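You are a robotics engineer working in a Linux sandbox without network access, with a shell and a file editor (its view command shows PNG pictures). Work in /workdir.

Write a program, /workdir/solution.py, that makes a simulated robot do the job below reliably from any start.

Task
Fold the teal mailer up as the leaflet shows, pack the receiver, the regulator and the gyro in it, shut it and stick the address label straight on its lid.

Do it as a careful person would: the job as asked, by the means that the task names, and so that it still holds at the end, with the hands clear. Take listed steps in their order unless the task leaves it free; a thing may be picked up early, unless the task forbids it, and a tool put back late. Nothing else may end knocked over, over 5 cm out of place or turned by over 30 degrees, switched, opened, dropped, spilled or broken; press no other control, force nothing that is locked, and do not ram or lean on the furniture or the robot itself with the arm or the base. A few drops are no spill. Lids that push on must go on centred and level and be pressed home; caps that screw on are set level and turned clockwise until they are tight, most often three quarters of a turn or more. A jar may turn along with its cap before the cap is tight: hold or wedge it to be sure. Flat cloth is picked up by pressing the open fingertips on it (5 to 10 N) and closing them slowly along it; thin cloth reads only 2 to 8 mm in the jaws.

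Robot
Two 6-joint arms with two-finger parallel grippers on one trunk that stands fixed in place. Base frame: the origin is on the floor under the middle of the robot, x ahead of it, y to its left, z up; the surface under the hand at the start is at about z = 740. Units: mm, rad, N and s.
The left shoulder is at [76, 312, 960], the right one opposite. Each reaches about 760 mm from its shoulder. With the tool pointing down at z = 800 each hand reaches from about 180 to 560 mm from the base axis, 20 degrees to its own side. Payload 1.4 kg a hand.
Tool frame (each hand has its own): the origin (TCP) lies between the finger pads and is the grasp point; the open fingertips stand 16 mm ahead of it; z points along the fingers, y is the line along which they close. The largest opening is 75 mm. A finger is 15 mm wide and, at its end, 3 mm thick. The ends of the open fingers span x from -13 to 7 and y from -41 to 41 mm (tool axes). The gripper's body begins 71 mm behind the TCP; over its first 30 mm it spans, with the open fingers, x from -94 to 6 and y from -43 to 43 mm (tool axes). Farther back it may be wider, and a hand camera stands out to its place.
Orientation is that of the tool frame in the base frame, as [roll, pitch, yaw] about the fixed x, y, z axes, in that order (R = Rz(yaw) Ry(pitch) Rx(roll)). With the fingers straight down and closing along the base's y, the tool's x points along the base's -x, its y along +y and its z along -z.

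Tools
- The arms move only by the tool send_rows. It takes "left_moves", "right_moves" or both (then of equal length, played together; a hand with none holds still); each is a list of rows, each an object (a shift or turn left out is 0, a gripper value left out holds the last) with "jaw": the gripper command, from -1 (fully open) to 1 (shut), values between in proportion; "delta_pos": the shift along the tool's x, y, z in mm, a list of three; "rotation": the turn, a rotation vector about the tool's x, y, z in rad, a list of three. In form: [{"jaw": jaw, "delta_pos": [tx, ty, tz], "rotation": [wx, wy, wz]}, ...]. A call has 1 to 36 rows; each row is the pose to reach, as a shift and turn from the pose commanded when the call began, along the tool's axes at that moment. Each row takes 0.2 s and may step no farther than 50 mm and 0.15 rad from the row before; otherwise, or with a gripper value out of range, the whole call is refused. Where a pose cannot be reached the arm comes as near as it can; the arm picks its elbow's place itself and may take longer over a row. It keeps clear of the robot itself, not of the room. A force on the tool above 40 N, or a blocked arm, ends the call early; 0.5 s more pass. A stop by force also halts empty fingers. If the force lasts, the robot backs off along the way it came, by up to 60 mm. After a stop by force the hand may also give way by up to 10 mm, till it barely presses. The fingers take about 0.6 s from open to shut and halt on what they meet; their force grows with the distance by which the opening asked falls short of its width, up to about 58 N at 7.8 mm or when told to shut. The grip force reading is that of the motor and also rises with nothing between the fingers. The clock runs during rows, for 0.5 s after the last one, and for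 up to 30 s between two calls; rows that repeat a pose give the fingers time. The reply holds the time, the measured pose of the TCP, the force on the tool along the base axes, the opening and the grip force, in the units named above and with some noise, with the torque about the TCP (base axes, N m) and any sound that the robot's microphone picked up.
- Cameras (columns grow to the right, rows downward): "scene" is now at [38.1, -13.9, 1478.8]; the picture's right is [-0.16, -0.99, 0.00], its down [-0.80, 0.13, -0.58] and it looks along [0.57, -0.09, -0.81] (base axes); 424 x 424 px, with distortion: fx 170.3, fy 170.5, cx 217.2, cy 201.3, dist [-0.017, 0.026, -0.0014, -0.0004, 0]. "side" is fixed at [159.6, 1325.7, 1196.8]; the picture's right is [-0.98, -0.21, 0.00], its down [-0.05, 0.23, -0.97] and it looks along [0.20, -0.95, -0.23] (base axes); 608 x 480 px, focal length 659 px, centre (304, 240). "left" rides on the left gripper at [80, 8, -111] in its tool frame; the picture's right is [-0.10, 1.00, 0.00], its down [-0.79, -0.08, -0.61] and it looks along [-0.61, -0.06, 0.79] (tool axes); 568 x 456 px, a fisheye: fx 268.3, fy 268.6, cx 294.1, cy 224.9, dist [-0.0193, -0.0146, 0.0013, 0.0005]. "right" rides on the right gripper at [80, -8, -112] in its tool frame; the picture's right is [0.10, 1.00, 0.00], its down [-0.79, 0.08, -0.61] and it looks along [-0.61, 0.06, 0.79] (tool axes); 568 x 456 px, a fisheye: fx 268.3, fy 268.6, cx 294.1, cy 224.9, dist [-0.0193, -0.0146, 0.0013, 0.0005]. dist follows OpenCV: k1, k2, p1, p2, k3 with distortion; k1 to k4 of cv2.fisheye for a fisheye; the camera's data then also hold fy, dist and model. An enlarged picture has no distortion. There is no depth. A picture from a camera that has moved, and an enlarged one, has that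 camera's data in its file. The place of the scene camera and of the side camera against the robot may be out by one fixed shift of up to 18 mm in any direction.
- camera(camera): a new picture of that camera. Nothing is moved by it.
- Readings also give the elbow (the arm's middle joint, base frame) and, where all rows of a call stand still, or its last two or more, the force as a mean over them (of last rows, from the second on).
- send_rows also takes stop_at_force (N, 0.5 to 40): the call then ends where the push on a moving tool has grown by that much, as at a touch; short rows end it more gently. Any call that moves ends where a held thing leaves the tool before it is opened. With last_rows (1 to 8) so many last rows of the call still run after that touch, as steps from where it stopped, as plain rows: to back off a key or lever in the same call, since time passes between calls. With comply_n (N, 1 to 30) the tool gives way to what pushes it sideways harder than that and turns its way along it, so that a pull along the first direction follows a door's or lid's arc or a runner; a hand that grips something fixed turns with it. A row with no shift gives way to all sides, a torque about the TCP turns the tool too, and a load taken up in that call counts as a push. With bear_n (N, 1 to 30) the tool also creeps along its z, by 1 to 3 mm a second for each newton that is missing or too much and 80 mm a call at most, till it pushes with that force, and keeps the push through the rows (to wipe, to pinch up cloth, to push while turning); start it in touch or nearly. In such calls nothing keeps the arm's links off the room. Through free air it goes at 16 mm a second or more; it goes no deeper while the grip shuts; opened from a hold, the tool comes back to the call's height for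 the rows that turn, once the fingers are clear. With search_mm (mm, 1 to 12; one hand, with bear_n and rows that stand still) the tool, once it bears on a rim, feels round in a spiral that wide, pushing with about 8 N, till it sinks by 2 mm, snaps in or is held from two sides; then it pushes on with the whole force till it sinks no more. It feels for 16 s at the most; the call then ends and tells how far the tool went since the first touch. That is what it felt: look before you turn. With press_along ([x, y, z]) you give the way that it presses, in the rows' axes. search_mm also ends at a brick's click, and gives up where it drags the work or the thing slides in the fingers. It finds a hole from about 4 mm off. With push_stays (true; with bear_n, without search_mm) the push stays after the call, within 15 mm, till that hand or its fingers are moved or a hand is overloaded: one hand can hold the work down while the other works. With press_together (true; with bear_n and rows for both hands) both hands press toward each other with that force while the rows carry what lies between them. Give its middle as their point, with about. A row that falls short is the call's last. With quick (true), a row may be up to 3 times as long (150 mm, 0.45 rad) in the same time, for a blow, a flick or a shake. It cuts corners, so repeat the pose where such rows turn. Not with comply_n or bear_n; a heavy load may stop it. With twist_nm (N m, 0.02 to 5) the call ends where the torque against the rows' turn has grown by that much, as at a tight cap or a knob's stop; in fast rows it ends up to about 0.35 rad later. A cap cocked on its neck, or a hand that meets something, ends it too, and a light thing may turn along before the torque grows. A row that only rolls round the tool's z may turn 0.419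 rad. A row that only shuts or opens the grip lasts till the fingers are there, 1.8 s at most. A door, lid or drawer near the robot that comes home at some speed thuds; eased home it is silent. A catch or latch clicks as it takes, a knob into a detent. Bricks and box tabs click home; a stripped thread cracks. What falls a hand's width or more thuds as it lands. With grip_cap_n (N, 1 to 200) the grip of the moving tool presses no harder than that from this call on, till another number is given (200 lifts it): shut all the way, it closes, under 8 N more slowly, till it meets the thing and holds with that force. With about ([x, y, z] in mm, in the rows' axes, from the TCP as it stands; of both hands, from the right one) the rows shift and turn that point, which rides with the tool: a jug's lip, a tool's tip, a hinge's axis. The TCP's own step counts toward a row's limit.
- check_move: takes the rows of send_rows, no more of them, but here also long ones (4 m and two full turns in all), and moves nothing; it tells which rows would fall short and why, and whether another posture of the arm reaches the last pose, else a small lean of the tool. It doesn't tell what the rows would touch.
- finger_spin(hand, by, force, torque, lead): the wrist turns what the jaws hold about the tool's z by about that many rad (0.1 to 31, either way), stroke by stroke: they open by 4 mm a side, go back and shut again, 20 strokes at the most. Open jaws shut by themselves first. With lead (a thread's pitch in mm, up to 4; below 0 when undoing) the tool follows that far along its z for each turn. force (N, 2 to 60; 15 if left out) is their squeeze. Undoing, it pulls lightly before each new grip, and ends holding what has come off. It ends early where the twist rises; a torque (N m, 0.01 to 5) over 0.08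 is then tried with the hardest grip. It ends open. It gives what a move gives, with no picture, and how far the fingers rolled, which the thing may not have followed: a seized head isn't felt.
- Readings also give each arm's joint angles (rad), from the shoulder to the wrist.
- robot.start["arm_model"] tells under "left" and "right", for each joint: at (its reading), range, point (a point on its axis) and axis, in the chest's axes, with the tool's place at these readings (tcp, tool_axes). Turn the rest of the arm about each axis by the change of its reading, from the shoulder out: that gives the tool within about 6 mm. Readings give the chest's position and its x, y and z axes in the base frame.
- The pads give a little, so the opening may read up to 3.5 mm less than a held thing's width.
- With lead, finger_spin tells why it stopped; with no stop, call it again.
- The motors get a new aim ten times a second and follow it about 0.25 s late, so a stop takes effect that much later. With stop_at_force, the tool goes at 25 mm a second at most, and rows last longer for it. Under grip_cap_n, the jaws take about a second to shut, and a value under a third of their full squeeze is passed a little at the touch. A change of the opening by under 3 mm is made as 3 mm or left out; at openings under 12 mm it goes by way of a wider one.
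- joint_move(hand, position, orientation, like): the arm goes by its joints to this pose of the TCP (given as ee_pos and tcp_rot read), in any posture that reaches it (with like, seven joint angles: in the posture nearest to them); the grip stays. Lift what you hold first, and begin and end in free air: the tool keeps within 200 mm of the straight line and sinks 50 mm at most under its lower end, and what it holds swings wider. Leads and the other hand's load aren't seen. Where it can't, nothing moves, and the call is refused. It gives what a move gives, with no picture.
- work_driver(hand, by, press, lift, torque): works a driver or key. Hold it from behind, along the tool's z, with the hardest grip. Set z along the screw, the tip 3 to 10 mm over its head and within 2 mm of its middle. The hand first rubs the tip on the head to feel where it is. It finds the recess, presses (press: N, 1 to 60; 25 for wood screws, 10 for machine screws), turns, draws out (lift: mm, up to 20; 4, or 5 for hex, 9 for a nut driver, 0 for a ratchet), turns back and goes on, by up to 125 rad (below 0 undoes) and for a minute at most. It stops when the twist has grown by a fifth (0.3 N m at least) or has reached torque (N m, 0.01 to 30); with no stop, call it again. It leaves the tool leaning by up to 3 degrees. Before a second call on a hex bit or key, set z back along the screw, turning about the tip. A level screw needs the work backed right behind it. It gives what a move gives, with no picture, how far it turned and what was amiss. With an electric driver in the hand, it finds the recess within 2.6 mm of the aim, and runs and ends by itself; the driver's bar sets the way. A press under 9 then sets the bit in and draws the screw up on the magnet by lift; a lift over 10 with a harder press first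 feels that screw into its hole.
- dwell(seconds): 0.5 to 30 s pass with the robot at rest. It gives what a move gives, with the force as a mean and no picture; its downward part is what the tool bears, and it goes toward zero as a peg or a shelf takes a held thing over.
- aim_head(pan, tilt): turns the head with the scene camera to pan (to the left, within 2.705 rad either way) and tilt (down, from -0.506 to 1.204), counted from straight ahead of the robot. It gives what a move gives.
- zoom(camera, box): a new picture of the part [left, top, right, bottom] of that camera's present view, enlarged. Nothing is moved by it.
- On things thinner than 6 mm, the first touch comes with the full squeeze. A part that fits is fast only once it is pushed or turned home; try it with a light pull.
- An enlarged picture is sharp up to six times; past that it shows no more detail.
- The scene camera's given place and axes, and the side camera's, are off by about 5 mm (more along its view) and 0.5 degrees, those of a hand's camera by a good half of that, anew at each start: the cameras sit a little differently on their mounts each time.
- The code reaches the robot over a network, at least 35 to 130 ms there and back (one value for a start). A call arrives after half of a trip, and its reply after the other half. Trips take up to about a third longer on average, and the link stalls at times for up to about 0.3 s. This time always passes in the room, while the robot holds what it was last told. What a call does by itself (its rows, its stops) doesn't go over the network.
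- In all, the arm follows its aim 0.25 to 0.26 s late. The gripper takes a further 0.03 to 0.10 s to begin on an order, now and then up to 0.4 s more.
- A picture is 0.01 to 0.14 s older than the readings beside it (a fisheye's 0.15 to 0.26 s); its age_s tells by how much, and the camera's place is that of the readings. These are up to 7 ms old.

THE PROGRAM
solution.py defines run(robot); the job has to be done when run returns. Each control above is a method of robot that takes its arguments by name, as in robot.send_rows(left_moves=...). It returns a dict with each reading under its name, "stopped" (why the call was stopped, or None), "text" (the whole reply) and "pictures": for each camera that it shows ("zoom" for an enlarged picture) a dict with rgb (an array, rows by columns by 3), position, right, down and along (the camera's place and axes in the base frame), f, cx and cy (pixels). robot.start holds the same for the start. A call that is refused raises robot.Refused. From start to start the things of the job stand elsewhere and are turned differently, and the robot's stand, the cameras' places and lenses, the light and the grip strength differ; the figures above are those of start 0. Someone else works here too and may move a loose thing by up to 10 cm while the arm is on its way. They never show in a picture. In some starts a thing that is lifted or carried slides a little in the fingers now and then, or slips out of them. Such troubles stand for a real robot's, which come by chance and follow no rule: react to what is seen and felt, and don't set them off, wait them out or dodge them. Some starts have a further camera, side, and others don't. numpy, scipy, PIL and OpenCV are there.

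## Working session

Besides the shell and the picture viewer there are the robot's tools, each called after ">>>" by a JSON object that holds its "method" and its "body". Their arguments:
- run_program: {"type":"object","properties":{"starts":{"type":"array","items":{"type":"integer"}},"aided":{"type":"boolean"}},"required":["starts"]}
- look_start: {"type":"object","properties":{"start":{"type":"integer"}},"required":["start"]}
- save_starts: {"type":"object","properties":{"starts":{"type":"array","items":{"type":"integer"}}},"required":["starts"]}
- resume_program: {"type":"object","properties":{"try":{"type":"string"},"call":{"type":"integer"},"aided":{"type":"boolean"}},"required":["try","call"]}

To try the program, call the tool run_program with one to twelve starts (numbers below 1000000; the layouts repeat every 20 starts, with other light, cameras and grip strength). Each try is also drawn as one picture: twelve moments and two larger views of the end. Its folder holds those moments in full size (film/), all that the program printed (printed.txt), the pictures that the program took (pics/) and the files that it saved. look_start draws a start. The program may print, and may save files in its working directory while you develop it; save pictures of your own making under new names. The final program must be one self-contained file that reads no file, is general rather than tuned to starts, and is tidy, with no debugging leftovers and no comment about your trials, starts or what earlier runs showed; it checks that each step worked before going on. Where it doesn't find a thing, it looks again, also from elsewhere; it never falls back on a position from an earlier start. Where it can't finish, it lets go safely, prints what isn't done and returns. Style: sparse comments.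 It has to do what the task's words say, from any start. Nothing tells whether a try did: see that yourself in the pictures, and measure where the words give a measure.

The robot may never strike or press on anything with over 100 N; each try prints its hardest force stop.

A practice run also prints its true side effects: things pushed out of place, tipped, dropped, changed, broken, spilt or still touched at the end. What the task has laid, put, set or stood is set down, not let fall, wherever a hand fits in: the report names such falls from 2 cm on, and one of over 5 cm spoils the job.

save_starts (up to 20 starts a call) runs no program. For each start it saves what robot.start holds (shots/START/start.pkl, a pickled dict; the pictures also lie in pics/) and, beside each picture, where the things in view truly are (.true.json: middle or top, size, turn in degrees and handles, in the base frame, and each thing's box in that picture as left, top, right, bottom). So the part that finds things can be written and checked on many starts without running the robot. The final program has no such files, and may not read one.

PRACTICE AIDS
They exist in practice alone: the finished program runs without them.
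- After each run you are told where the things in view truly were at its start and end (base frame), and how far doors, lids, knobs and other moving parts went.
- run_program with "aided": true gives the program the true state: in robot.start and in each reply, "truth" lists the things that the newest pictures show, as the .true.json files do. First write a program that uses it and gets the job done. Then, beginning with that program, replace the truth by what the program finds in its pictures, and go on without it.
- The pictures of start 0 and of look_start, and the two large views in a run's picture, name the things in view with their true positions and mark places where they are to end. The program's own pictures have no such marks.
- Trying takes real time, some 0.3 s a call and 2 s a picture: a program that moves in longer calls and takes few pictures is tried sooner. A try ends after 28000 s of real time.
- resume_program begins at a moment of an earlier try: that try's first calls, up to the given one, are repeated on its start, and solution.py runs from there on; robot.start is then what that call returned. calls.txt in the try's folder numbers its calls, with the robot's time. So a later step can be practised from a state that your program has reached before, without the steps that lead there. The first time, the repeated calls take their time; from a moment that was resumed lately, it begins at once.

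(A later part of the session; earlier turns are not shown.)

```bash
cd /workdir; cat dev/core.py | sed -n 95,304p; cat dev/box.py dev/poses.py
```

```text
        R = R @ rx(self.sign * (q[4] - np.pi / 2)) @ rz(self.sign * q[5])
        p = hub + R @ self.FLANGE
        return (p, R, shoulder, elbow, wrist, hub, motor) if links else (p, R)

    def ik(self, p, R):
        """Joint angles for a pose, and how far they stay from their ends (rad)."""
        w = p - R @ self.FLANGE - self.root
        yaw = np.arctan2(w[1], w[0])
        Q = rz(-yaw) @ R
        pitch = np.arctan2(Q[0, 2], Q[2, 2]) % (2 * np.pi)
        Q = ry(-pitch) @ Q
        swing = np.arctan2(-Q[1, 2], Q[2, 2])
        Q = rx(-swing) @ Q
        u = np.hypot(w[0], w[1]) - 20 - self.WRIST * np.sin(pitch)
        v = w[2] - self.WRIST * np.cos(pitch)
        c = (u * u + v * v - self.UPPER ** 2 - self.FORE ** 2) / (2 * self.UPPER * self.FORE)
        e = np.arccos(np.clip(c, -1, 1))
        lift = np.arctan2(u, v) - np.arctan2(self.FORE * np.sin(e), self.UPPER + self.FORE * np.cos(e))
        q = V(self.sign * yaw, lift, e + self.BEND, pitch - lift - e - self.BEND,
              np.pi / 2 + self.sign * swing, self.sign * np.arctan2(Q[1, 0], Q[0, 0]))
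        return q, min((q - self.LOW).min(), (self.HIGH - q).min()) - max(c - 1, 0) * 2

    def give(self, q, force, moment=(0, 0, 0), at=TIP):
        """How far the joints yield to a load on the tool."""
        p, R, shoulder, elbow, wrist, hub, motor = self.fk(q, True)
        across = rz(self.sign * q[0])[:, 1]
        axes = np.array([V(0, 0, self.sign), across, across, across, motor * self.sign, R[:, 2] * self.sign])
        levers = np.cross(axes, p + R @ at - np.array([self.root, shoulder, elbow, wrist, hub, hub]))
        return (levers @ force + axes @ moment) / self.STIFF

    def ease(self, tip, R):
        """How comfortable a pose is: the least of the joints' margins (degrees), the spare reach and the room to the trunk (mm)."""
        q, margin = self.solve(tip - R @ TIP, R)
        p, R, shoulder, _, wrist, hub, motor = self.fk(q, True)
        balls = np.vstack([p + self.BODY @ R.T, wrist, hub, hub - 75 * motor])
        room = np.linalg.norm(np.maximum(np.abs(balls - (0, 0, 830)) - (160, 450, 30), 0), axis=1) - self.RADII
        return min(room.min() + 8, np.degrees(margin), 0.7 * (self.UPPER + self.FORE - np.linalg.norm(wrist - shoulder)))

    def true(self, q, cal=None):
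        cal = self.cal if cal is None else cal
        p, R = self.fk(q + cal[:6])
        B = turn(cal[9:12])
        return self.root + cal[6:9] + B @ (p - self.root), B @ R

    def eye(self, q, cal=None):
        """The pose that the tool seems to have, to go by its camera."""
        cal = self.cal if cal is None else cal
        p, R = self.true(q, cal)
        return p + R @ cal[12:15], R @ turn(cal[15:])

    def solve(self, p, R):
        """The readings at which the tool truly has this pose."""
        B = turn(self.cal[9:12])
        q, _ = self.ik(self.root + B.T @ (p - self.root - self.cal[6:9]), B.T @ R)
        q = q - self.cal[:6]
        return q, min((q - self.LOW).min(), (self.HIGH - q).min())


def project(cam, P):
    d = (np.asarray(P, float) - cam['p']) @ cam['R']
    x, y, z = d[..., 0], d[..., 1], d[..., 2]
    k = cam['dist']
    if cam['fisheye']:
        r = np.hypot(x, y) + 1e-9
        t = np.arctan2(r, z)
        s = np.minimum(t, 1.5) ** 2
        t = t * (1 + s * (k[0] + s * (k[1] + s * (k[2] + s * k[3]))))
        x, y = x * t / r, y * t / r
    else:
        z = np.maximum(z, 1e-3)
        x, y = x / z, y / z
        if k is not None:
            s = np.minimum(x * x + y * y, 4)
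            g = 1 + s * (k[0] + s * (k[1] + s * k[4]))
            x, y = (x * g + 2 * k[2] * x * y + k[3] * (s + 2 * x * x),
                    y * g + k[2] * (s + 2 * y * y) + 2 * k[3] * x * y)
    return np.stack([cam['cx'] + cam['f'] * x, cam['cy'] + cam['fy'] * y], -1)


def camera_of(pic):
    R = Rotation.from_matrix(np.stack([pic['right'], pic['down'], pic['along']], 1)).as_matrix()
    return dict(rgb=np.asarray(pic['rgb']), p=V(*pic['position']), R=R, f=pic['f'], fy=pic.get('fy', pic['f']),
                cx=pic['cx'], cy=pic['cy'], dist=pic.get('dist'), fisheye=pic.get('model') == 'fisheye')


class Motion:
    """Moves both hands along paths of true poses."""

    def __init__(self, robot):
        self.robot, self.clicks = robot, 0
        self.arm = {h: Arm(h) for h in HANDS}
        self.note(robot.start)
        for h in HANDS:
            self.resync(h)

    def note(self, reply):
        if 'left_ee_pos' in reply:
            self.reply = reply
            self.clicks += sum(line.count('click') for line in reply['text'].splitlines() if line.startswith('heard'))
            for h, arm in self.arm.items():
                arm.read = (V(*reply[h + '_ee_pos']), Rotation.from_euler('xyz', reply[h + '_tcp_rot']).as_matrix())
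                arm.q = arm.ik(*arm.read)[0]
        return reply

    def call(self, name, **args):
        return self.note(getattr(self.robot, name)(**args))

    def resync(self, h):
        arm = self.arm[h]
        arm.sent, arm.goal, arm.drive = arm.read, arm.q, arm.q
        arm.slack, arm.trim, arm.push = np.zeros(6), np.zeros(6), np.zeros(3)

    def recover(self, h):
        """After a row fell short, tells the commanded pose from the load on the motors."""
        arm = self.arm[h]
        arm.goal = arm.q
        arm.drive = arm.q - arm.give(arm.q, self.reply[h + '_force'], 1000 * V(*self.reply[h + '_moment']), 0 * TIP)
        arm.sent, arm.push = arm.fk(arm.drive), -V(*self.reply[h + '_force'])

    def pose(self, h):
        """True pose of the fingertips."""
        p, R = self.arm[h].true(self.arm[h].q)
        return p + R @ TIP, R

    def aim(self, h):
        p, R = self.arm[h].true(self.arm[h].goal)
        return p + R @ TIP, R

    def width(self, h):
        return self.reply[h + '_gripper_width']

    def move(self, paths, speed=200.0, rate=0.6, **extra):
        """paths: for each hand a list of (fingertip place, axes, jaw, force); None keeps a value."""
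        at = {h: (*self.aim(h), self.arm[h].push) for h in paths}
        steps = {h: [] for h in paths}
        for k in range(max(len(w) for w in paths.values())):
            legs, n = {}, 1
            for h, way in paths.items():
                p, R, jaw, F = (*way[min(k, len(way) - 1)], *[None] * 4)[:4]
                p, R, F = (old if new is None else np.asarray(new, float) for old, new in zip(at[h], (p, R, F)))
                spin = turn_of(at[h][1].T @ R)
                legs[h] = (p, R, F, spin, jaw)
                n = max(n, np.linalg.norm(p - at[h][0]) / (0.2 * speed), np.linalg.norm(spin) / (0.2 * rate),
                        np.linalg.norm(F - at[h][2]) / 2)
            n = int(np.ceil(n - 1e-6))
            for h, (p, R, F, spin, jaw) in legs.items():
                p0, R0, F0 = at[h]
                for t in np.arange(1, n + 1) / n:
                    Q = R0 @ turn(spin * t)
                    q, _ = self.arm[h].solve(p0 + (p - p0) * t - Q @ TIP, Q)
                    steps[h].append((q, jaw, F0 + (F - F0) * t))
                at[h] = (p, R, F)
        return self.play(steps, **extra)

    def travel(self, goals, speed=250.0):
        """Goes by the joints, through free air, to these poses (fingertip place, axes, jaw)."""
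        ends = {h: self.arm[h].solve(p - R @ TIP, R)[0] for h, (p, R, _) in goals.items()}
        n = 1
        for h, q in ends.items():
            way = [self.arm[h].fk(u) for u in np.linspace(self.arm[h].goal, q, 21)]
            for (p0, R0), (p1, R1) in zip(way, way[1:]):
                n = max(n, 20 * np.linalg.norm(p1 - p0) / (0.2 * min(speed, 200)), 20 * np.linalg.norm(turn_of(R0.T @ R1)) / 0.11)
        n = int(np.ceil(n)) + 1
        return self.play({h: [(u, goals[h][2], np.zeros(3)) for u in np.linspace(self.arm[h].goal, q, n + 1)[1:]]
                          for h, q in ends.items()})

    def settle(self, *hands):
        """Takes up the sag of arms that stand in free air."""
        for h in hands:
            arm = self.arm[h]
            arm.trim = np.clip(arm.trim + 0.7 * (arm.goal - arm.q), -0.02, 0.02)

    def drives(self, h, seq):
        """Joint commands that make up for friction and give the force asked at the fingertips."""
        arm = self.arm[h]
        out = [(arm.ik(*arm.sent)[0], None)]
        for q, jaw, force in seq:
            drive = q + arm.give(q, force)
            arm.slack = np.clip(arm.slack + (drive - arm.drive) / 0.004, -1, 1)
            arm.goal, arm.drive, arm.push = q, drive, force
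            out.append((np.clip(drive + arm.slack * arm.FRICTION + arm.trim, arm.LOW + 0.003, arm.HIGH - 0.003), jaw))
        return out

    def play(self, steps, **extra):
        drives = {h: self.drives(h, seq) for h, seq in steps.items()}
        poses = {h: [] for h in steps}
        for k in range(1, len(next(iter(drives.values())))):
            ends = [(self.arm[h].fk(d[k - 1][0]), self.arm[h].fk(d[k][0])) for h, d in drives.items()]
            n = 1 + int(max(max(np.linalg.norm(b[0] - a[0]) / 46, np.linalg.norm(turn_of(a[1].T @ b[1])) / 0.14) for a, b in ends))
            for h, d in drives.items():
                poses[h] += [(*self.arm[h].fk(q), d[k][1]) for q in np.linspace(d[k - 1][0], d[k][0], n + 1)[1:]]
        for first in range(0, len(next(iter(poses.values()))), 36):
            args = {}
            for h, seq in poses.items():
                p0, R0 = self.arm[h].sent
                args[h + '_moves'] = [{'delta_pos': (R0.T @ (p - p0)).tolist(), 'rotation': turn_of(R0.T @ R).tolist(),
                                       **({} if jaw is None else {'jaw': float(jaw)})} for p, R, jaw in seq[first:first + 36]]
                self.arm[h].sent = seq[first:first + 36][-1][:2]
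            reply = self.call('send_rows', **args, **extra)
            if reply['stopped']:
                for h in HANDS:
                    self.resync(h)
                return False
            if 'hand out of reach' in reply['text']:
                for h in steps:
                    self.recover(h)
                return False
        return True


# ---------------------------------------------------------------- the mailer
# Its frame: the middle of the base on the table, x along it to the right, y toward the lid.

CARD = 3.0
FRONT, SIDE, EAR, LID, TUCK, WING, TOP, INNER = 56.5, 93.2, 90.0, 119.1, 228.4, 83.0, 156.3, 163.05


def both(half):
    return half + [(-x, y) for x, y in half[::-1]]


def make_panels():
    """For each panel: its parent, a point of its crease, the way it extends, its flat outline."""
    ear = [(90, 60), (138.6, 60), (142.2, 63.5), (142.2, 101.5), (117.4, 115.4), (90, 117.5)]
    wing = [(83, 121.5), (95, 125), (108, 132), (121, 145.3), (135.4, 167.8), (135.4, 203), (83, 221.7)]
    panels = {
        'base': (None, (0, 0), (0, 1), both([(SIDE, -FRONT), (SIDE, FRONT)])),
        'front': ('base', (0, -FRONT), (0, -1), both([(4, -109), (10, -114), (11, -119.3), (90, -119.3), (90, -FRONT)])),
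        'back': ('base', (0, FRONT), (0, 1), both([(90, FRONT), (90, LID)])),
        'lid': ('back', (0, LID), (0, 1), both([(82.7, LID), (82.7, TUCK)])),
        'tuck': ('lid', (0, TUCK), (0, 1), both([(77, TUCK), (77, 266), (74.5, 275), (67, 282.5), (58, 285)]))}
    for s, tag in ((1, '+'), (-1, '-')):
        for name, parent, at, outline in (
                ('front ear', 'front', EAR, [(x, -y) for x, y in ear[::-1]]), ('back ear', 'back', EAR, ear),
                ('wing', 'lid', WING, wing),
                ('outer', 'base', SIDE, [(SIDE, -56.8), (TOP, -56.8), (TOP, 56.8), (SIDE, 56.8)]),
                ('top', 'outer' + tag, TOP, [(TOP, -53.3), (INNER, -53.3), (INNER, 53.3), (TOP, 53.3)]),
                ('inner', 'top' + tag, INNER, [(INNER, -53.3), (224, -50.7), (224, 50.7), (INNER, 53.3)])):
            panels[name + tag] = (parent, (s * at, 0), (s, 0), [(s * x, y) for x, y in outline[::s]])
    return panels


PANELS = make_panels()


def fold(angles):
    """For each panel the turn and shift that take its flat points to their places."""
    frames = {}
    for name, (parent, at, way, _) in PANELS.items():
        R, t = frames.get(parent, (np.eye(3), np.zeros(3)))
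        Q = turn(V(way[1], -way[0], 0) * np.radians(angles.get(name, 0)))
        c = V(*at, CARD / 2)
        frames[name] = (R @ Q, t + R @ (c - Q @ c))
    return frames


def folded(panel, point, angles):
    R, t = fold(angles)[panel]
    return R @ V(*point) + t


# ---------------------------------------------------------------- the job
# Steps are written for the right hand at work and the left one holding; s = -1 mirrors them.

SHUT, OPEN = 1.0, -1.0
UP = V(0, 0, 1)
FREE = (0, 0, 0)
BACK = 88
TAG = {1: '+', -1: '-'}
WALLS = {s: {name + tag: 90 for name in ('front ear', 'back ear', 'outer', 'top', 'inner')} for s, tag in TAG.items()}
# colour, size and place along the mailer
PARTS = {'receiver': ('green', (56, 34, 16), 0), 'gyro': ('yellow', (42, 30, 16), 48), 'regulator': ('blue', (52, 32, 18), -48)}
LABEL, LABEL_Z = block(85, 70, 0.2), TABLE + 75


def finger_edges():
    back = np.arange(0, 72, 2.0)
    slope, thick = np.interp(back, (0, 48, 59, 69), (-6, -48, -60, -94)), np.interp(back, (0, 28, 76), (3, 7, 25))
    return np.vstack([np.stack([x + 0 * back, y, -back], 1) for x in (slope, 6.5) for y in (thick, 0 * back)])


FINGER = finger_edges()


def jaw_for(width):
    return 1 - width / 37.5


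def at(p=None, R=None, jaw=None, F=None):
    return p, R, jaw, F


def lean(x, y, heading):
    """Fingers down and leaning toward x and y, the camera on the side given in degrees."""
    return ori((x, y, -1), (cosd(heading), sind(heading), 0))


SQUARE = rz(-np.pi / 2)
PRY, PIN, HOLD, DRAG = lean(-0.09, 0.2, -90), lean(0.45, 0.35, -142), lean(0.35, 0, 188), lean(-0.6, 0.25, -15)
ASIDE = V(230, -40, 170), lean(-0.3, 0.2, -60)
PINCH = V(-56, -58.3, 38), lean(0.75, 0.05, 180)


def mirrored(point):
    p, R, jaw, F = point
    flip = V(-1, 1, 1)
    return (None if p is None else flip * p, None if R is None else flip[:, None] * R * V(1, -1, 1), jaw, None if F is None else flip * F)


def corner(R, way):
    """From the middle of the shut fingertips to their corner that lies farthest this way."""
    return R @ (np.tanh(8 * (R.T @ V(*way))) * V(6.5, 3, 0))


def blend(x, keys, values):
    return V(*[np.interp(x, keys, column) for column in np.transpose(values)])


def behind(panel, point, angles, R, force=0.0):
    """The shut fingers just touching a panel's outer face, their tips at this point of it."""
    Q, t = fold(angles)[panel]
    P = np.vstack([FINGER, FINGER * V(1, -1, 1)]) @ R.T @ Q + V(*point, 0)
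    outline = np.array(PANELS[panel][3], np.float32)
    depth = max(z for x, y, z in P if cv2.pointPolygonTest(outline, (x, y), True) > -1)
    return at(Q @ V(*point, -depth) + t, R, SHUT, force * Q[:, 2])
```

```bash
cd /workdir; sed -n 392,670p dev/steps.py; cat dev/devlib.py; cat dev/x.py dev/e.py
```

```text
    def spot(self, cam, colour, shape, centre, reach, turns=range(0, 180, 10), rise=1):
        """Looks for a solid of one colour around a place. Gives where it stands and how it is turned, or None."""
        shift, spin, score = search(cam, colour, [shape + centre], centre, reach, turns, 2)
        place = lambda x: (centre + shift + x[:3], rz(spin + x[3]))
        x, _, agree, share = fit(cam, colour, lambda x: [place(x)[0] + shape @ place(x)[1].T], (4 + rise, 4 + rise, rise, 0.15), 6 + rise / 2)
        print('  spot', colour, place(x)[0], np.degrees(spin + x[3]).round(1), round(score, 2), agree, round(share, 2))  #D
        if score > 0.5 and agree > 15 and share > 0.6:
            return place(x)

    def seek(self, colour, shape, z, near, **extra):
        """Looks around a likely place first, then all over the table, then with the hands' cameras."""
        side = np.sign(near[1] - 1)
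        for x, y, reach in ((*near[:2], 130), (450, 300 * side, 260), (450, 0, 260), (450, -300 * side, 260)):
            found = self.spot(self.scene_view(V(x, y, z), reach + 50), colour, shape, V(x, y, z), reach, **extra)
            if found:
                return found
        for y in (330, 150):
            self.pair(V(400, 0, TABLE), (y, -20, 200), lean(-0.2, 0.4, -90))
            self.wait(0.5)
            for h, s in SIGN.items():
                found = self.spot(self.hand_view(h), colour, shape, V(420, -s * (y - 30), z), 220, **extra)
                if found:
                    return found

    def pick(self, name, p, P):
        """Takes a part across its width, the fingers leaning as they have to in the box. Gives the side and the lean."""
        colour, size, _ = PARTS[name]
        s = -1 if p[1] > self.O[1] - 60 else 1
        h = self.hands(s)[0]

        def toll(flip, pitch, roll):
            R = P @ rz(np.radians(flip)) @ rx(np.radians(roll)) @ ry(-np.radians(pitch)) @ ori(-UP, (-1, 0, 0))
            ease = min(self.arm[h].ease(p + UP * z, R) for z in (0, 60))
            return (abs(pitch - 31) / 7) ** 1.5 + (abs(roll) / 6) ** 1.5 + max(21 - ease, 0) ** 2 / 6, pitch, R.tolist()
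        for _ in range(4):
            _, pitch, R = min(toll(*o) for o in product((0, 180), range(-11, 46, 7), range(-18, 19, 6)))
            self.move({h: [(self.aim(h)[0] * V(1, 1, 0) + UP * (TABLE + 110),)]})
            self.travel({h: (p + UP * 70, V(*R), jaw_for(size[1] + 26))})
            self.move({h: [(p + UP * 36,)]})
            self.settle(h)
            self.wait(0.5)
            found = self.spot(self.hand_view(h), colour, block(*size), p, 120, rise=7)
            if not found:
                return None
            (p, P), before = found, (p, P)
            spin = (turn_of(P @ before[1].T)[2] + np.pi / 2) % np.pi - np.pi / 2
            if np.linalg.norm(p - before[0]) < 20 and abs(spin) < 0.2:
                break
        self.move({h: [(p + UP * 24, rz(spin) @ V(*R)), (p + UP * 4,)]}, speed=40)
        self.move({h: [at(jaw=SHUT)] + [at()] * 4}, grip_cap_n=15 if pitch > 15 else 8)
        self.st(s, ('grip', pitch))  #D
        if abs(self.width(h) - size[1]) < 5 and self.move({h: [(p + UP * 45,)]}, speed=100):
            return s, pitch
        self.move({h: [at(jaw=jaw_for(size[1] + 26)), at(), at(), (p + UP * 110,)]}, grip_cap_n=200)

    def put(self, name, s, pitch):
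        _, size, x = PARTS[name]
        x, y = s * x, -1 if pitch > 15 else -6
        R, h = lean(x / 370, 0.6 if pitch > 15 else 0.5, -90), self.hands(s)[0]
        holds = lambda: self.width(h) > size[1] - 6
        if self.fly(s, at((270, -15, 60), R)) and self.go(s, [at((165, -20, 60)), at((150, -15, 100))]) and holds():
            self.locate()
            self.settle(h)
            if self.go(s, [at((x, -12, 100)), at((x, y, 60)), at((x, y, 26))], speed=100) and holds():
                self.go(s, [at((x, y, 7)), at(F=-3 * UP)], speed=18)
        self.st(s, 'down')  #D
        self.go(s, [at(F=FREE), at(jaw=jaw_for(size[1] + 7)), at(), at()], grip_cap_n=200)
        tip = self.tip(s)
        self.go(s, [at(tip + UP * 23), at(V(tip[0], tip[1] - 11, max(tip[2] + 23, 100)))], speed=70)
        self.go(s, at(*ASIDE))

    def packed(self, p):
        return (np.abs(self.M.T @ (p - self.O)) < (72, 42, 20)).all()

    def pack(self, name, near):
        colour, size, x = PARTS[name]
        found = near
        for _ in range(5):
            held = found and self.pick(name, *found)
            if held:
                self.put(name, *held)
                place = self.O + self.M @ V(x, 0, CARD)
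                found = self.spot(self.scene_view(place, 140), colour, block(*size), place, 60)
                if found and self.packed(found[0]):
                    return
            self.park()
            found = self.seek(colour, block(*size), TABLE + 4, (found or near or [self.O])[0])
            need(found, f'the {name} is not in sight')
            if self.packed(found[0]):
                return
        raise Stuck(f'the {name} is not in the mailer')

    def find_label(self):
        found = self.seek('white', LABEL, LABEL_Z, V(350, -380, 0), turns=range(-140, -39, 5))
        if not found:
            raise Stuck('the label is not in sight')
        return found

    def label_grasp(self, p, L):
        """The side, heading and slope with which a hand best takes the label's free end, and the turn that the box then needs."""
        def toll(s, heading, slope):
            arm, ease = self.arm[self.hands(s)[0]], []
            for tip, R, _, _ in self.label_way(heading, slope)[1::2]:
                M = L * V(s, 1, 1)
                ease.append(arm.ease(p + M @ tip, M @ R * V(1, s, 1)))
            q, _ = arm.solve(p, M @ R * V(1, s, 1))
            beyond = p[1] - min(k[1] for k in arm.fk(q, True)[4:6])
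            spin = s * (30 - heading) * (heading < 20)
            return ((slope - 35) / 4 + abs(heading - 30) / 30 + (spin != 0) + max(beyond - 140, 0) ** 2 / 300
                    + (np.maximum(18 - V(*ease), 0) ** 2).sum() / 20, s, heading, slope, spin)
        best = min(toll(*o) for o in product((1, -1), range(-15, 66, 5), range(35, 56, 5)))
        print('label', best)  #D
        return best[1:]

    def label_way(self, heading, slope):
        R = rz(np.radians(heading)) @ rx(-np.radians(slope)) @ ori((0, 1, 0), (-1, 0, 0))
        tip, ahead = V(np.interp(heading, (-30, 30, 60), (-15, 15, 28)), -21, 0), V(-sind(heading), cosd(heading), 0)
        return [at(tip + d, R) for d in (70 * UP - 35 * ahead, -35 * ahead, 0, V(0, -8, 10), V(0, -20, 30), V(0, -35, 60))]

    def lay(self, heading):
        """The hand's poses from holding the label over the lid, far end down, to where most of it lies flat."""
        skew = max(heading - 30, 0)
        B, (tip, R, _, _) = rz(np.radians(skew)), self.label_way(heading, 0)[2]
        tip = tip + V(4, -3, 64)
        length = B[:, 1] @ (V(-42, 33, 0) - tip)

        def pose(slope, free, up=0):
            a = np.radians(slope)
            ahead, high = (np.sin(a) / a, (1 - np.cos(a)) / a) if free < length else (np.cos(a), np.sin(a))
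            return at(tip + B @ V(0, free * (1 - ahead), free * high + up), B @ rx(-a) @ B.T @ R)
        return [pose(44, length, 32), pose(35, length, 15), pose(35, length), pose(33, length - 8), pose(32, 37)]

    def take_label(self):
        p, L = self.find_label()
        s, heading, slope, spin = self.label_grasp(p, L)
        if spin:
            self.drag(self.O, rz(np.radians(spin)) @ SQUARE, (62, 0, 65))
            self.park()
            self.locate()
        box = self.O, self.M
        way, h = self.label_way(heading, slope), self.hands(s)[0]
        self.O, self.M = p, L
        self.fly(s, at(*way[0][:2], jaw_for(44)))
        self.go(s, way[1])
        self.settle(h)
        self.go(s, at())
        self.spot(self.hand_view(h), 'white', LABEL, p, 120, range(-140, -39, 5))  #D
        self.go(s, way[2], speed=40)
        self.go(s, [at(jaw=SHUT), at(), at()])
        self.st(s, 'label')  #D
        self.go(s, way[3:], speed=25)
        self.O, self.M = box
        return s, heading

    def stick_label(self, s, heading):
        way = self.lay(heading)
        self.go(s, way[0])
        self.fly(s, hold=at((-150, 30, 150), lean(0.6, -0.1, 180), SHUT))
        self.settle(self.hands(s)[0])
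        self.go(s, way[1], speed=60)
        self.lab(s, 'over')  #D
        self.go(s, way[2:], speed=15)
        self.lab(s, 'laid')  #D
        self.go(s, hold=[at((-18, 22, 100)), at((-18, 22, 76))])
        self.go(s, hold=[at((-18, 22, 65)), at(F=-8 * UP)], speed=15)
        self.go(s, [at(self.tip(s) + 3 * UP, jaw=jaw_for(12)), at(), at()])
        back = V(sind(heading), -cosd(heading), 0)
        self.go(s, [at(self.tip(s) + back * d + UP * z) for d, z in ((14, 0), (28, 3), (50, 23))], speed=20)
        self.go(s, at(self.tip(s) + V(40, 0, 25)), [at(F=FREE), self.off(s, 85)])
        self.fly(s, at(*ASIDE, SHUT))
        self.lab(s, 'stuck')  #D
        dabs = [at(F=FREE)]
        for x, y in ((-28, 22), (28, 22), (28, -22), (0, -22), (-28, -22), (0, 0)):
            dabs += [at((x, y, 76)), at((x, y, 65)), at(F=-7 * UP), at(F=FREE), at((x, y, 76))]
        self.go(s, hold=dabs + [at((-150, 0, 150))], speed=40)
        self.lab(s, 'dabbed')  #D

    def stage(self, k):
        right, left = self.bounds if k else (0, 0)
        if k == 0:
            self.call('aim_head', pan=0, tilt=1.08)
            need(self.calibrate(), 'no calibration')
            self.park()
            self.locate()
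            self.survey()
            self.bounds = right, left = self.corridor()
            ahead = self.taken[(np.abs(self.taken[:, 1] - self.O[1]) < 90) & (self.taken[:, 0] > self.O[0]), 0].min(initial=800)
            self.depth = np.clip(ahead - 215, 370, 400)
            print('corridor', right, left, ahead, self.depth)
        if k == 1:
            goal = V(380, np.clip(0, right + 240, left - 255), TABLE)
            s, O, M = self.choose_start()
            if not np.allclose(O + M[0], self.O + self.M[0]):
                self.drag(O, M, (85, 10, CARD))
                self.locate()
                self.st(1, 'located')
            self.first_folds(s, goal)
            self.angles = {'front': 26, 'back': 45}
            self.locate('front', 'back')
            self.st(1, 'located')
            need(self.angles['front'] > 12 and self.angles['back'] > 25, 'creases')
        if k == 2:
            self.crease_front(self.angles['front'])
            self.angles['front'] = 78
            self.locate('front', 'back')
            self.st(1, 'located')
            self.crease_back(self.angles['back'])
            self.go(1, at((190, -40, 150)), [at(F=FREE), self.off(1, 40), at((-170, -40, 170))])
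            self.angles['back'] = 86
            self.locate('front', 'back')
            self.st(1, 'located')
        if k == 3:
            self.hold_front(-1)
            self.shift(-1, np.clip(0, right + 232, left - 270))
            self.angles['front'] = 87
            self.locate('back')
            self.st(-1, 'located')
            self.close_side(-1)
            self.go(-1, at(*ASIDE))
            self.let_go(-1)
            self.angles.update(WALLS[-1], front=88, back=88)
            self.locate()
            self.st(1, 'located')
        if k == 4:
            self.hold_front(1)
            self.shift(1, max(0, right + 340))
            self.locate()
            self.st(1, 'located')
            self.close_side(1)
            self.go(1, at(*ASIDE))
            self.shift(1, max(min(0, left - 290), right + 300))
            self.let_go(1)
            self.angles = {**WALLS[1], **WALLS[-1], 'front': 89, 'back': 89}
            self.pair(self.O, *ASIDE)
            self.locate()
            self.st(1, 'located')
        if k == 5:
            self.park()
            places = {name: self.seek(colour, block(*size), TABLE + 4, V(450, 300, 0)) for name, (colour, size, _) in PARTS.items()}
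            for name, place in places.items():
                self.pack(name, place)
            self.locate()
        if k == 6:
            self.hold_front(1)
            if self.O[1] < -15:
                self.shift(1, max(0, right + 300))
                self.locate()
            self.twist_wing(1)
            self.go(1, at(*ASIDE))
            self.let_go(1)
            self.angles['wing+'] = 63
            self.locate()
            self.hold_front(-1)
            self.twist_wing(-1)
            self.fold_tuck(-1)
            self.mark()
            self.flatten_tuck(-1)
            self.squeeze_wing(-1)
            self.let_go(-1)
            self.angles.update({'wing-': 98, 'tuck': 92})
            self.locate()
            self.hold_front(1)
            self.squeeze_wing(1)
            self.let_go(1)
            self.angles.update({'wing+': 98, 'lid': 0})
            self.locate('lid')
            self.see(1, 'wings')
        if k == 7:
            self.hold_side(1)
            self.shut_lid(1)
            self.angles.update(lid=91, tuck=88, back=90)
            self.pair(self.O, *ASIDE)
            self.locate('lid')
            self.st(1, 'located')
        if k == 8:
            self.park()
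            self.stick_label(*self.take_label())
            self.park()
import pickle, base64
np.set_printoptions(precision=1, suppress=True, linewidth=200)
SHORT = {'front wall':'F','back wall':'B','lid':'L','right outer wall':'Ro','right wall top':'Rt','right inner wall':'Ri','left outer wall':'Lo','left wall top':'Lt','left inner wall':'Li','right front ear':'Rfe','left front ear':'Lfe','right back ear':'Rbe','left back ear':'Lbe','right lid wing':'Rw','left lid wing':'Lw','tuck flap':'T'}
class Base(Eyes):
    def __init__(s, robot):
        s.log = []; s.T = {}; s.n = 0
        (Motion if STATE else Eyes).__init__(s, robot)
        if STATE:
            st = pickle.loads(base64.b64decode(STATE))
            for h in HANDS: s.arm[h].__dict__.update(st['arm'][h])
            s.__dict__.update(st['vars'])
    def mark(s):
        pickle.dump(dict(arm={h: s.arm[h].__dict__ for h in HANDS}, vars={k: v for k, v in s.__dict__.items() if k not in ('log', 'robot', 'arm', 'reply')}), open(f'state{s.n}.pkl', 'wb')); print('MARK', s.n)
    def note(s, r):
        for t in r.get('truth', []): s.T[t['name'].replace('teal mailer ', '')] = t
        return super().note(r)
    def call(s, name, **k):
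        r = super().call(name, **k); s.n += 1; s.log.append((name, k, r))
        e = ' | '.join(l for l in r['text'].split('\n') if not l.startswith(('left_', 'right_', 'clock', 'chest', 'head', 'left joints allow', 'right joints allow', 'stops so far')))
        if e and name not in ('zoom', 'camera'): print(f'[{s.n}]  !', e[:250])
        return r
    def frame(s):
        m = s.T['teal mailer']; s.O = V(m['centre'][0], m['centre'][1], 740); s.M = rz(np.radians(m['yaw']))
    def st(s, sd, tag='', both=False, only=False):
        tr = {t['name'].replace('teal mailer ', ''): t for t in s.reply.get('truth', [])}
        m = tr.get('teal mailer'); S = V(sd,1,1); I = lambda v: ','.join(f'{x:.0f}' for x in np.round(v)+0.)
        mm = '' if m is None else f"box {I(s.M.T@(V(*m['centre'])-s.O))} {m['yaw']-np.degrees(np.arctan2(s.M[1,0], s.M[0,0])):.0f}" + (f" t{m['tilt']}" if m['tilt'] else '')
        o = ''
        for h in HANDS[::sd][:1+both-only]:
            o += f" {h[0]} {I(S*(s.M.T@(s.pose(h)[0]-s.O)))} d {I(S*(s.M.T@(s.aim(h)[0]-s.pose(h)[0])))} F {I(S*(s.M.T@V(*s.reply[h+'_force'])))}" + (f" w{s.width(h):.0f}" if s.width(h) > 1 else '')
        print(f'[{s.n}]', tag, o, mm, ' '.join(f"{SHORT.get(n, n)}={t['now']:.0f}" for n, t in tr.items() if 'now' in t and abs(t['now']) > 1.5))
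    def lk(s, cam, P, half): return s.scene_view(s.O+s.M@V(*P), half)
    def see(s, sd, tag): s.lk('scene', (0, 70, 30), 290); s.st(sd, tag)
    def lab(s, sd, tag):
        s.lk('scene', (0, 0, 70), 110); t = s.T['address label']; m = s.T['teal mailer']; s.st(sd, tag, True)
        print('   label', rz(-np.radians(m['yaw']))@(V(*t['centre'])-m['centre']), t['yaw']-m['yaw'], t['tilt'], t['foot_top_z'])
    def cam(s, c): return s.call('camera', camera=c)
    def save(s): s.mark(); pickle.dump(s.log, open('log.pkl', 'wb'))
def run(robot):
    import sys
    b = Job(robot)
    try:
        todo(b)
    except Exception as e:
        import traceback; traceback.print_exc(file=sys.stdout)
    b.save()
STAGES = range(0, 9)
def run(robot):
    import sys
    out, sys.stdout = sys.stdout, open('out.txt', 'w')
    b = Job(robot)
    try:
        for k in STAGES:
            print('STAGE', k); b.stage(k); print('clock', b.reply['clock']); b.mark()
    except Exception as e:
        import traceback; traceback.print_exc(file=sys.stdout); print(k, repr(e), file=out)
    b.save(); sys.stdout.close(); sys.stdout = out
```

```bash
cd /workdir; cat dev/pl.py dev/pl2.py; ./o 90 | tail -50
```

```text
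import numpy as np, itertools, sys
from math import sin, cos, radians as Rd, hypot, copysign
from scipy.optimize import minimize
HY,HZ=56.5,64.1
def pts(L,T):
    cy,cz=HY-109.3*sin(Rd(L)),HZ+109.3*cos(Rd(L)); a=Rd(L+T)
    return cy,cz,cy-56.6*sin(a),cz+56.6*cos(a)
def near(py,pz,ay,az,by,bz):
    dy,dz=by-ay,bz-az; t=min(1,max(0,((py-ay)*dy+(pz-az)*dz)/(dy*dy+dz*dz)))
    return py-ay-t*dy,pz-az-t*dz,t
KC=4.
def forces(L,T,y,z,tilt,w,wall):
    """generalised forces on L,T (N mm), hand (N), and contact info"""
    cy,cz,ty,tz=pts(L,T); sy,sz=cos(Rd(tilt)),sin(Rd(tilt)); ML=MT=Fy=Fz=0.; info=[]
    def apply(qy,qz,fy,fz,tuck,hand=True):
        nonlocal ML,MT,Fy,Fz
        ML+=(qy-HY)*fz-(qz-HZ)*fy
        if tuck: MT+=(qy-cy)*fz-(qz-cz)*fy
        if hand: Fy-=fy; Fz-=fz
    segs=((HY,HZ,cy,cz,0),(cy,cz,ty,tz,1))
    for s in (-1,1):
        o=s*(w/2+1.5); ay,az=y+o*sy-1.5*sz,z+o*sz+1.5*sy; by,bz=ay-55*sz,az+55*sy
        for p0,p1,p2,p3,k in segs:
            dy,dz,t=near(ay,az,p0,p1,p2,p3); d=hypot(dy,dz)
            if d<4.5 and 0<t<1:
                f=KC*(4.5-d)**2/3/d; apply(ay-dy,az-dz,-f*dy,-f*dz,k); info.append((s,'lt'[k],round((t*56.6 if k else (1-t)*109.3)),round(f*d,1)))
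        for qy,qz,k in ((cy,cz,0),(ty,tz,1)):
            dy,dz,t=near(qy,qz,ay,az,by,bz); d=hypot(dy,dz)
            if d<4.5:
                f=KC*(4.5-d)**2/3/d; apply(qy,qz,f*dy,f*dz,k); info.append((s,'RP'[k],round(t*55),round(f*d,1)))
    dy,dz,t=near(wall,63,cy,cz,ty,tz); d=hypot(dy,dz)
    if d<4.:
        f=KC*(4.-d)**2/3/d; apply(wall-dy,63-dz,-f*dy,-f*dz,1,False); info.append(('wall',round(f*d,1)))
    return ML,MT,Fy,Fz,info
def crease(a,amax,k,P):
    if amax<17: return k*a if a<17 else P+(17*k-P)*np.exp(-(a-17)/12)
    top=P+(17*k-P)*np.exp(-(max(a,amax)-17)/12); rest=max(0.6*amax-4.5,0) if amax>35 else (amax-17)*.92
    return top if a>=amax else top*(a-rest)/(amax-rest)
def sim(path,e=(0,0),kf=1.,Tm=93,Lm=0,show=False,stop=120,wall=-58.5,n=10):
    P=np.array(path,float); Q=[]
    for a,b in zip(P,P[1:]):
        m=int(max(np.abs((b-a)[:4]).max()/1.2,np.abs(b-a)[4:].max()*6))+1
        Q+=[(q,j==m-1) for j,q in enumerate(np.linspace(a,b,m+1)[1:])]
    L=max(0.6*Lm-4.5,0); T=0.6*Tm-4.5; y,z=P[0,0]+e[0],P[0,1]+e[1]; low=99
    for (cy,cz,tilt,w,fy,fz),key in Q:
        cy+=e[0]+7*fy; cz+=e[1]+3*fz
        for it in range(300):
            ML,MT,Fy,Fz,info=forces(L,T,y,z,tilt,w,wall)
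            gL=ML-kf*crease(L,Lm,19.5,234); gT=MT-kf*crease(T,Tm,18,222)-40*max(T-stop,0); gy=Fy+(cy-y)/7; gz=Fz+(cz-z)/3
            c=lambda v,m: max(-m,min(m,v))
            L+=c(gL*.0006,.15); T+=c(gT*.003,.3); y+=c(gy*.08,.3); z+=c(gz*.08,.3)
            if abs(gL)<4 and abs(gT)<2 and abs(gy)+abs(gz)<.06: break
        Lm,Tm=max(L,Lm),max(T,Tm)
        if not show and hypot(y-cy+7*fy,z-cz+3*fz)>32: return "slip"
        if show and key: print(f'L {L:.0f} T {T:.0f} off {y-cy+7*fy:.0f},{z-cz+3*fz:.0f} F {Fy:.1f},{Fz:.1f}',info)
    _,_,ty,tz=pts(L,T)
    return 'ok' if ty>wall and tz<58 else 'out' if tz<62 else 'high'
def row(l,t,d,tilt,w=None,gap=0,T0=51,ML=None,clear=0):
    """far fingertip d from the ridge; near one on the tuck's face (or tip) unless w is given"""
    A=np.array; ul,nl=A([-sin(Rd(l)),cos(Rd(l))]),A([cos(Rd(l)),sin(Rd(l))]); a=Rd(l+t)
    ut,nt=A([-sin(a),cos(a)]),A([cos(a),sin(a)]); sp=A([cos(Rd(tilt)),sin(Rd(tilt))])
    ridge=A([HY,HZ])+109.3*ul; far=ridge-d*ul+(1.5+clear)*nl; F=np.zeros(2); M=np.interp(l,(0,17,35),(0,310,245)) if ML is None else ML
    if w is None:
        w=(far-ridge-1.5*nt)@nt/(sp@nt); q=far-w*sp; r=(q-ridge)@ut; Mt=min(max(t-T0,0)*222/((T0+4.5)/.6-T0),222)
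        if r>56.6: q=ridge+56.6*ut; w=(far-q)@sp+1.5; r=56.6; F=sp*Mt/abs(56.6*(sp@nt))
        else: F=-nt*Mt/r
        q=q-A([HY,HZ]); M-=q[0]*F[1]-q[1]*F[0]
    F=F-nl*max(M,0)/(109.3-d)*(clear<=0)
    w=min(w+gap,75)
    return (*(far-sp*w/2),tilt,w,*F)
def window(path,**k):
    from multiprocessing import Pool
    E=[(ey,ez) for ez in (8,4,0,-4,-8) for ey in (-12,-8,-4,0,4,8,12)]
    with Pool(2) as p: r=p.starmap(one,[(path,e,kf,k) for e in E for kf in (.8,1.25)])
    return '   '.join(' '.join(r[14*i+2*j][:2]=='ok' and r[14*i+2*j+1]=='ok' and '.' or (r[14*i+2*j]+r[14*i+2*j+1]).replace('ok','')[0] for j in range(7)) for i in range(5))
def one(path,e,kf,k): return sim(path,e,kf,**k)
def chord(l,t,d,r): return l-np.degrees(np.arctan2(d+r*cos(Rd(t)),r*sin(Rd(t))))
from pl import *
import time
from multiprocessing import Pool
N='Le d r1 dt1 lm dm rm dtm l2 d2 r2 dt2 Te kF g2'.split()
X0=np.array([46,24,52,0, 46,28,46,0, 48,30,42,-3,114,1.0,0.]); SG=np.array([4,3,4,4, 4,4,4,5, 4,4,4,6,3,.15,2])
def make(x,T0):
    Le,d,r1,dt1,lm,dm,rm,dtm,l2,d2,r2,dt2,Te,kF,g2=x
    t2=chord(Le,T0,d,r1); t1=-20
    top=list(row(0,T0,d,t1,75,clear=8)); up=top.copy(); up[0]-=50*sin(Rd(t1)); up[1]+=50*cos(Rd(t1))
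    p=[up,top]+[row(l,T0,d,np.interp(l,(0,Le),(t1,t2+dt1)),75) for l in (0,17,32,Le)]
    K=np.array([(Le,T0,d,r1,dt1),(lm,(T0+Te)/2,dm,rm,dtm),(l2,Te,d2,r2,dt2),(60,Te,d2,min(r2,40),dt2-3),(72,Te-2,d2,min(r2,34),dt2-6)])
    for u in (.33,.67,1,1.33,1.67,2,3,4):
        l,t,dd,r,dt=[np.interp(u,range(5),c) for c in K.T]
        q=list(row(l,t,dd,chord(l,t,dd,r),T0=T0,gap=g2*min(u/2,1))); q[2]=min(q[2]+dt,36); q[4]*=kF; q[5]*=kF; p.append(q)
    return p
ERR=[(R*cos(a)*1.2,R*sin(a)*.85) for R,ph in ((10,0),(13,.5)) for a in (np.arange(6)+ph)*np.pi/3]
def score(x,T0):
    p=make(x,T0); return np.mean([sim(p,e,kf,Tm=(T0+4.5)/.6)=='ok' for i,e in enumerate(ERR) for kf in ((.82,1.22)[i%2],)]+[sim(p,e,(1.22,.82)[i%2],Tm=(T0+4.5)/.6)=='ok' for i,e in enumerate(ERR[:6])])
if __name__=='__main__':
    T0=float(sys.argv[1]); rng=np.random.default_rng(0); m,s=X0.copy(),SG.copy(); t=time.time()
    with Pool(2) as P:
        while time.time()-t<float(sys.argv[2]):
            X=m+s*rng.standard_normal((24,len(m))); X[:,0]=np.minimum(X[:,0],54); S=np.array(P.starmap(score,[(x,T0) for x in X])); top=X[np.argsort(-S)[:6]]
            m=.3*m+.7*top.mean(0); s=.8*s+.2*top.std(0); print(np.round([S.mean(),S.max()],2),np.round(m,1).tolist(),flush=True)
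    print(window(make(m,T0),Tm=(T0+4.5)/.6)); sim(make(m,T0),show=True,Tm=(T0+4.5)/.6)
[230] holds  r 280,-153,211 d 0,2,-1 F 1,1,0 l -58,-60,36 d 2,2,2 F 1,0,15 w3 box 0,0,3 -0 t2
[232] shifted  r 400,-154,211 d 0,2,-1 F -1,0,0 l -59,-64,34 d 3,5,4 F 1,0,18 w3 box 0,-3,3 0 t2
  locate False [-3.8  0.5] -0.3 {} 163 0.77
[235] pinch  r 116,58,117 d -2,3,6 F 0,0,0 w3 box 0,1,3 0 t1 L=-4
[237] over  r 68,28,118 d 3,5,6 F 0,-1,0 w3 box 0,1,2 0 t1 Rw=112 L=-3
[238] free  r 122,-3,165 d 0,-3,-3 F 0,1,-1 w30 box -1,1,3 0 t1 Rw=62
  locate False [-0.9  1.1] 0.2 {} 237 0.93
[245] holds  l 230,-37,170 d -1,-1,0 F 0,0,0 r -58,-61,34 d 2,3,4 F 1,-2,17 w2 box 1,1,3 0 t2 Rw=62
[247] pinch  l 113,58,119 d 1,3,4 F 0,-1,0 w2 box 1,1,3 0 t1 Rw=62 L=-3
[249] over  l 70,29,122 d 1,3,2 F 2,-1,0 w2 box 1,1,2 0 t1 Lw=112 L=-3
[250] free  l 121,-3,165 d 1,-3,-3 F -1,0,0 w30 box 2,1,4 0 t2 Lw=62 Rw=62
[252] pinch  l 57,69,202 d 1,2,3 F 0,0,0 w3 box 2,1,2 0 t1 Lw=62 L=-5 Rw=62
[254] over  l 58,63,172 d 0,1,1 F 1,-3,2 w3 box 2,1,1 -1 Lw=62 T=94 L=-11 B=86 Rw=62
[255] free  l 112,23,215 d 0,0,-4 F -1,2,0 w24 box 2,1,2 -1 t1 Lw=62 Rw=62 T=51
MARK 255
[257] (50, 65, 80, 95, 110)  l 2,-3,150 d -7,-3,6 F 2,-3,2 box 2,1,1 -1 T=112 L=-4 Lw=62 Rw=61
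[258] (125,)  l 1,14,142 d -9,-7,3 F 4,-4,4 box 2,1,1 -1 T=124 L=-9 Lw=62 Rw=61 B=87
[259] (140,)  l 0,25,130 d -13,-5,3 F 3,-2,1 box 2,2,1 -1 T=136 L=-11 Lw=62 Rw=61 B=86
[260] (152,)  l 2,38,117 d -12,-6,6 F 1,-2,0 box 2,2,1 -1 T=148 L=-12 Lw=62 B=86 Rw=61
[261] (163,)  l 5,47,107 d -13,-5,7 F 1,-1,0 box 2,2,1 -1 L=-12 T=158 Lw=62 B=85 Rw=61
[262] (174,)  l 6,57,99 d -12,-4,7 F 3,-6,-1 box 3,2,2 -1 L=-12 T=166 Lw=62 B=85 Rw=61
[263] over  l 6,58,100 d -13,-4,7 F 2,-3,0 box 3,3,2 -1 L=-12 T=166 Lw=62 B=85 Rw=61
[264] free  l 92,-23,209 d 0,-3,-2 F -2,0,0 box 3,3,2 -1 t1 Rw=61 Lw=62 T=97
[266] swept  l 61,45,113 d -3,2,0 F 1,0,0 w34 box 3,3,2 -1 t1 Lw=123 T=97
[268] over  l 54,58,113 d -3,-1,0 F 2,-1,1 w6 box 3,3,2 -1 Lw=172 T=97
[269] free  l 172,33,154 d -2,-3,-4 F -1,0,-1 w60 box 3,3,2 -1 t1 Rw=61 T=97
  locate False [ 0.7 -1.9] -0.7 {} 235 0.94
[275] holds  r 229,-37,169 d -1,-1,1 F 0,-1,0 l -59,-59,36 d 3,0,2 F 1,0,15 w3 box 1,2,3 -0 t2 T=97
[277] swept  r 56,42,112 d 2,5,1 F 2,-1,2 w34 box 0,3,3 1 t1 Rw=129 L=-2 T=97
[279] over  r 51,57,111 d 0,0,2 F 3,-1,2 w6 box -1,4,2 1 t1 Rw=172 T=97
[280] free  r 169,31,151 d 1,-1,-1 F 1,1,-1 w60 box -1,4,3 1 t1
  locate False [3.  1.5] 0.5 {'lid': 2} 228 0.95
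[284] wings  r 172,27,154 d 0,-2,-4 F -1,-1,-1 w60 box 0,0,1 0 T=97
MARK 284
[287] beside  r 172,28,154 d 0,-2,-4 F 1,0,1 w60 l -86,5,64 d 1,0,0 F -1,-1,1 w10 box 5,0,1 0 T=97
[288] holds  r 172,28,154 d 0,-2,-4 F -1,0,-2 w60 l -87,3,54 d 2,2,5 F -2,1,20 w11 box 5,0,1 0 T=97
[290] astride  r 0,26,161 d 0,1,1 F 0,3,2 w75 l -91,3,54 d 2,2,5 F -2,-1,19 w11 box 1,0,1 0 T=97
[291]   r 1,-8,153 d -1,3,2 F -1,5,1 w75 l -91,3,54 d 2,2,5 F -3,1,19 w11 box 1,0,1 0 T=97 L=15
[292]   r 0,-44,111 d 0,-1,-1 F -1,3,1 w75 l -91,3,54 d 2,2,5 F -2,0,20 w11 box 1,0,1 0 T=97 L=45
[293]   r 3,-29,109 d -3,8,8 F 0,-3,1 w39 l -91,3,54 d 1,2,5 F -1,0,20 w11 box 1,-1,1 -1 T=112 L=51
[294]   r 2,-36,89 d -2,5,8 F 0,0,2 w38 l -91,3,54 d 1,2,5 F -2,1,20 w11 box 1,-1,1 -1 T=115 L=63
[295]  ! stopped in row 3 (right hand): the held thing left the tool; the commanded pose is now the measured one
[295]   r 2,-37,80 d 0,0,0 F 0,-1,2 w36 l -88,6,62 d 0,0,0 F 0,0,0 w10 box 5,1,1 -3 T=116 L=71
[296] opened  r 3,-55,74 d -3,4,8 F 0,-1,2 w58 box 5,-1,1 -4 T=99 L=78
[297] down  r 3,-58,60 d -3,0,6 F 1,-1,3 w62 box 5,-1,1 -4 T=96 L=91
[299] pressed  r 5,-59,58 d -5,1,7 F 0,-1,9 w62 l -89,6,59 d 1,-1,3 F 0,0,2 w10 box 5,-1,1 -4 T=96 L=92
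[300] free  r 21,-61,119 d -1,1,1 F 0,-1,-1 w62 box 6,-1,1 -4 T=104 L=68
  locate False [-1.9 -4.8] -3.4 {'lid': 102} 209 0.96
[302] located  r 228,-23,169 d 0,-1,1 F 1,1,-1 box 1,1,1 -0 L=68
MARK 302
```

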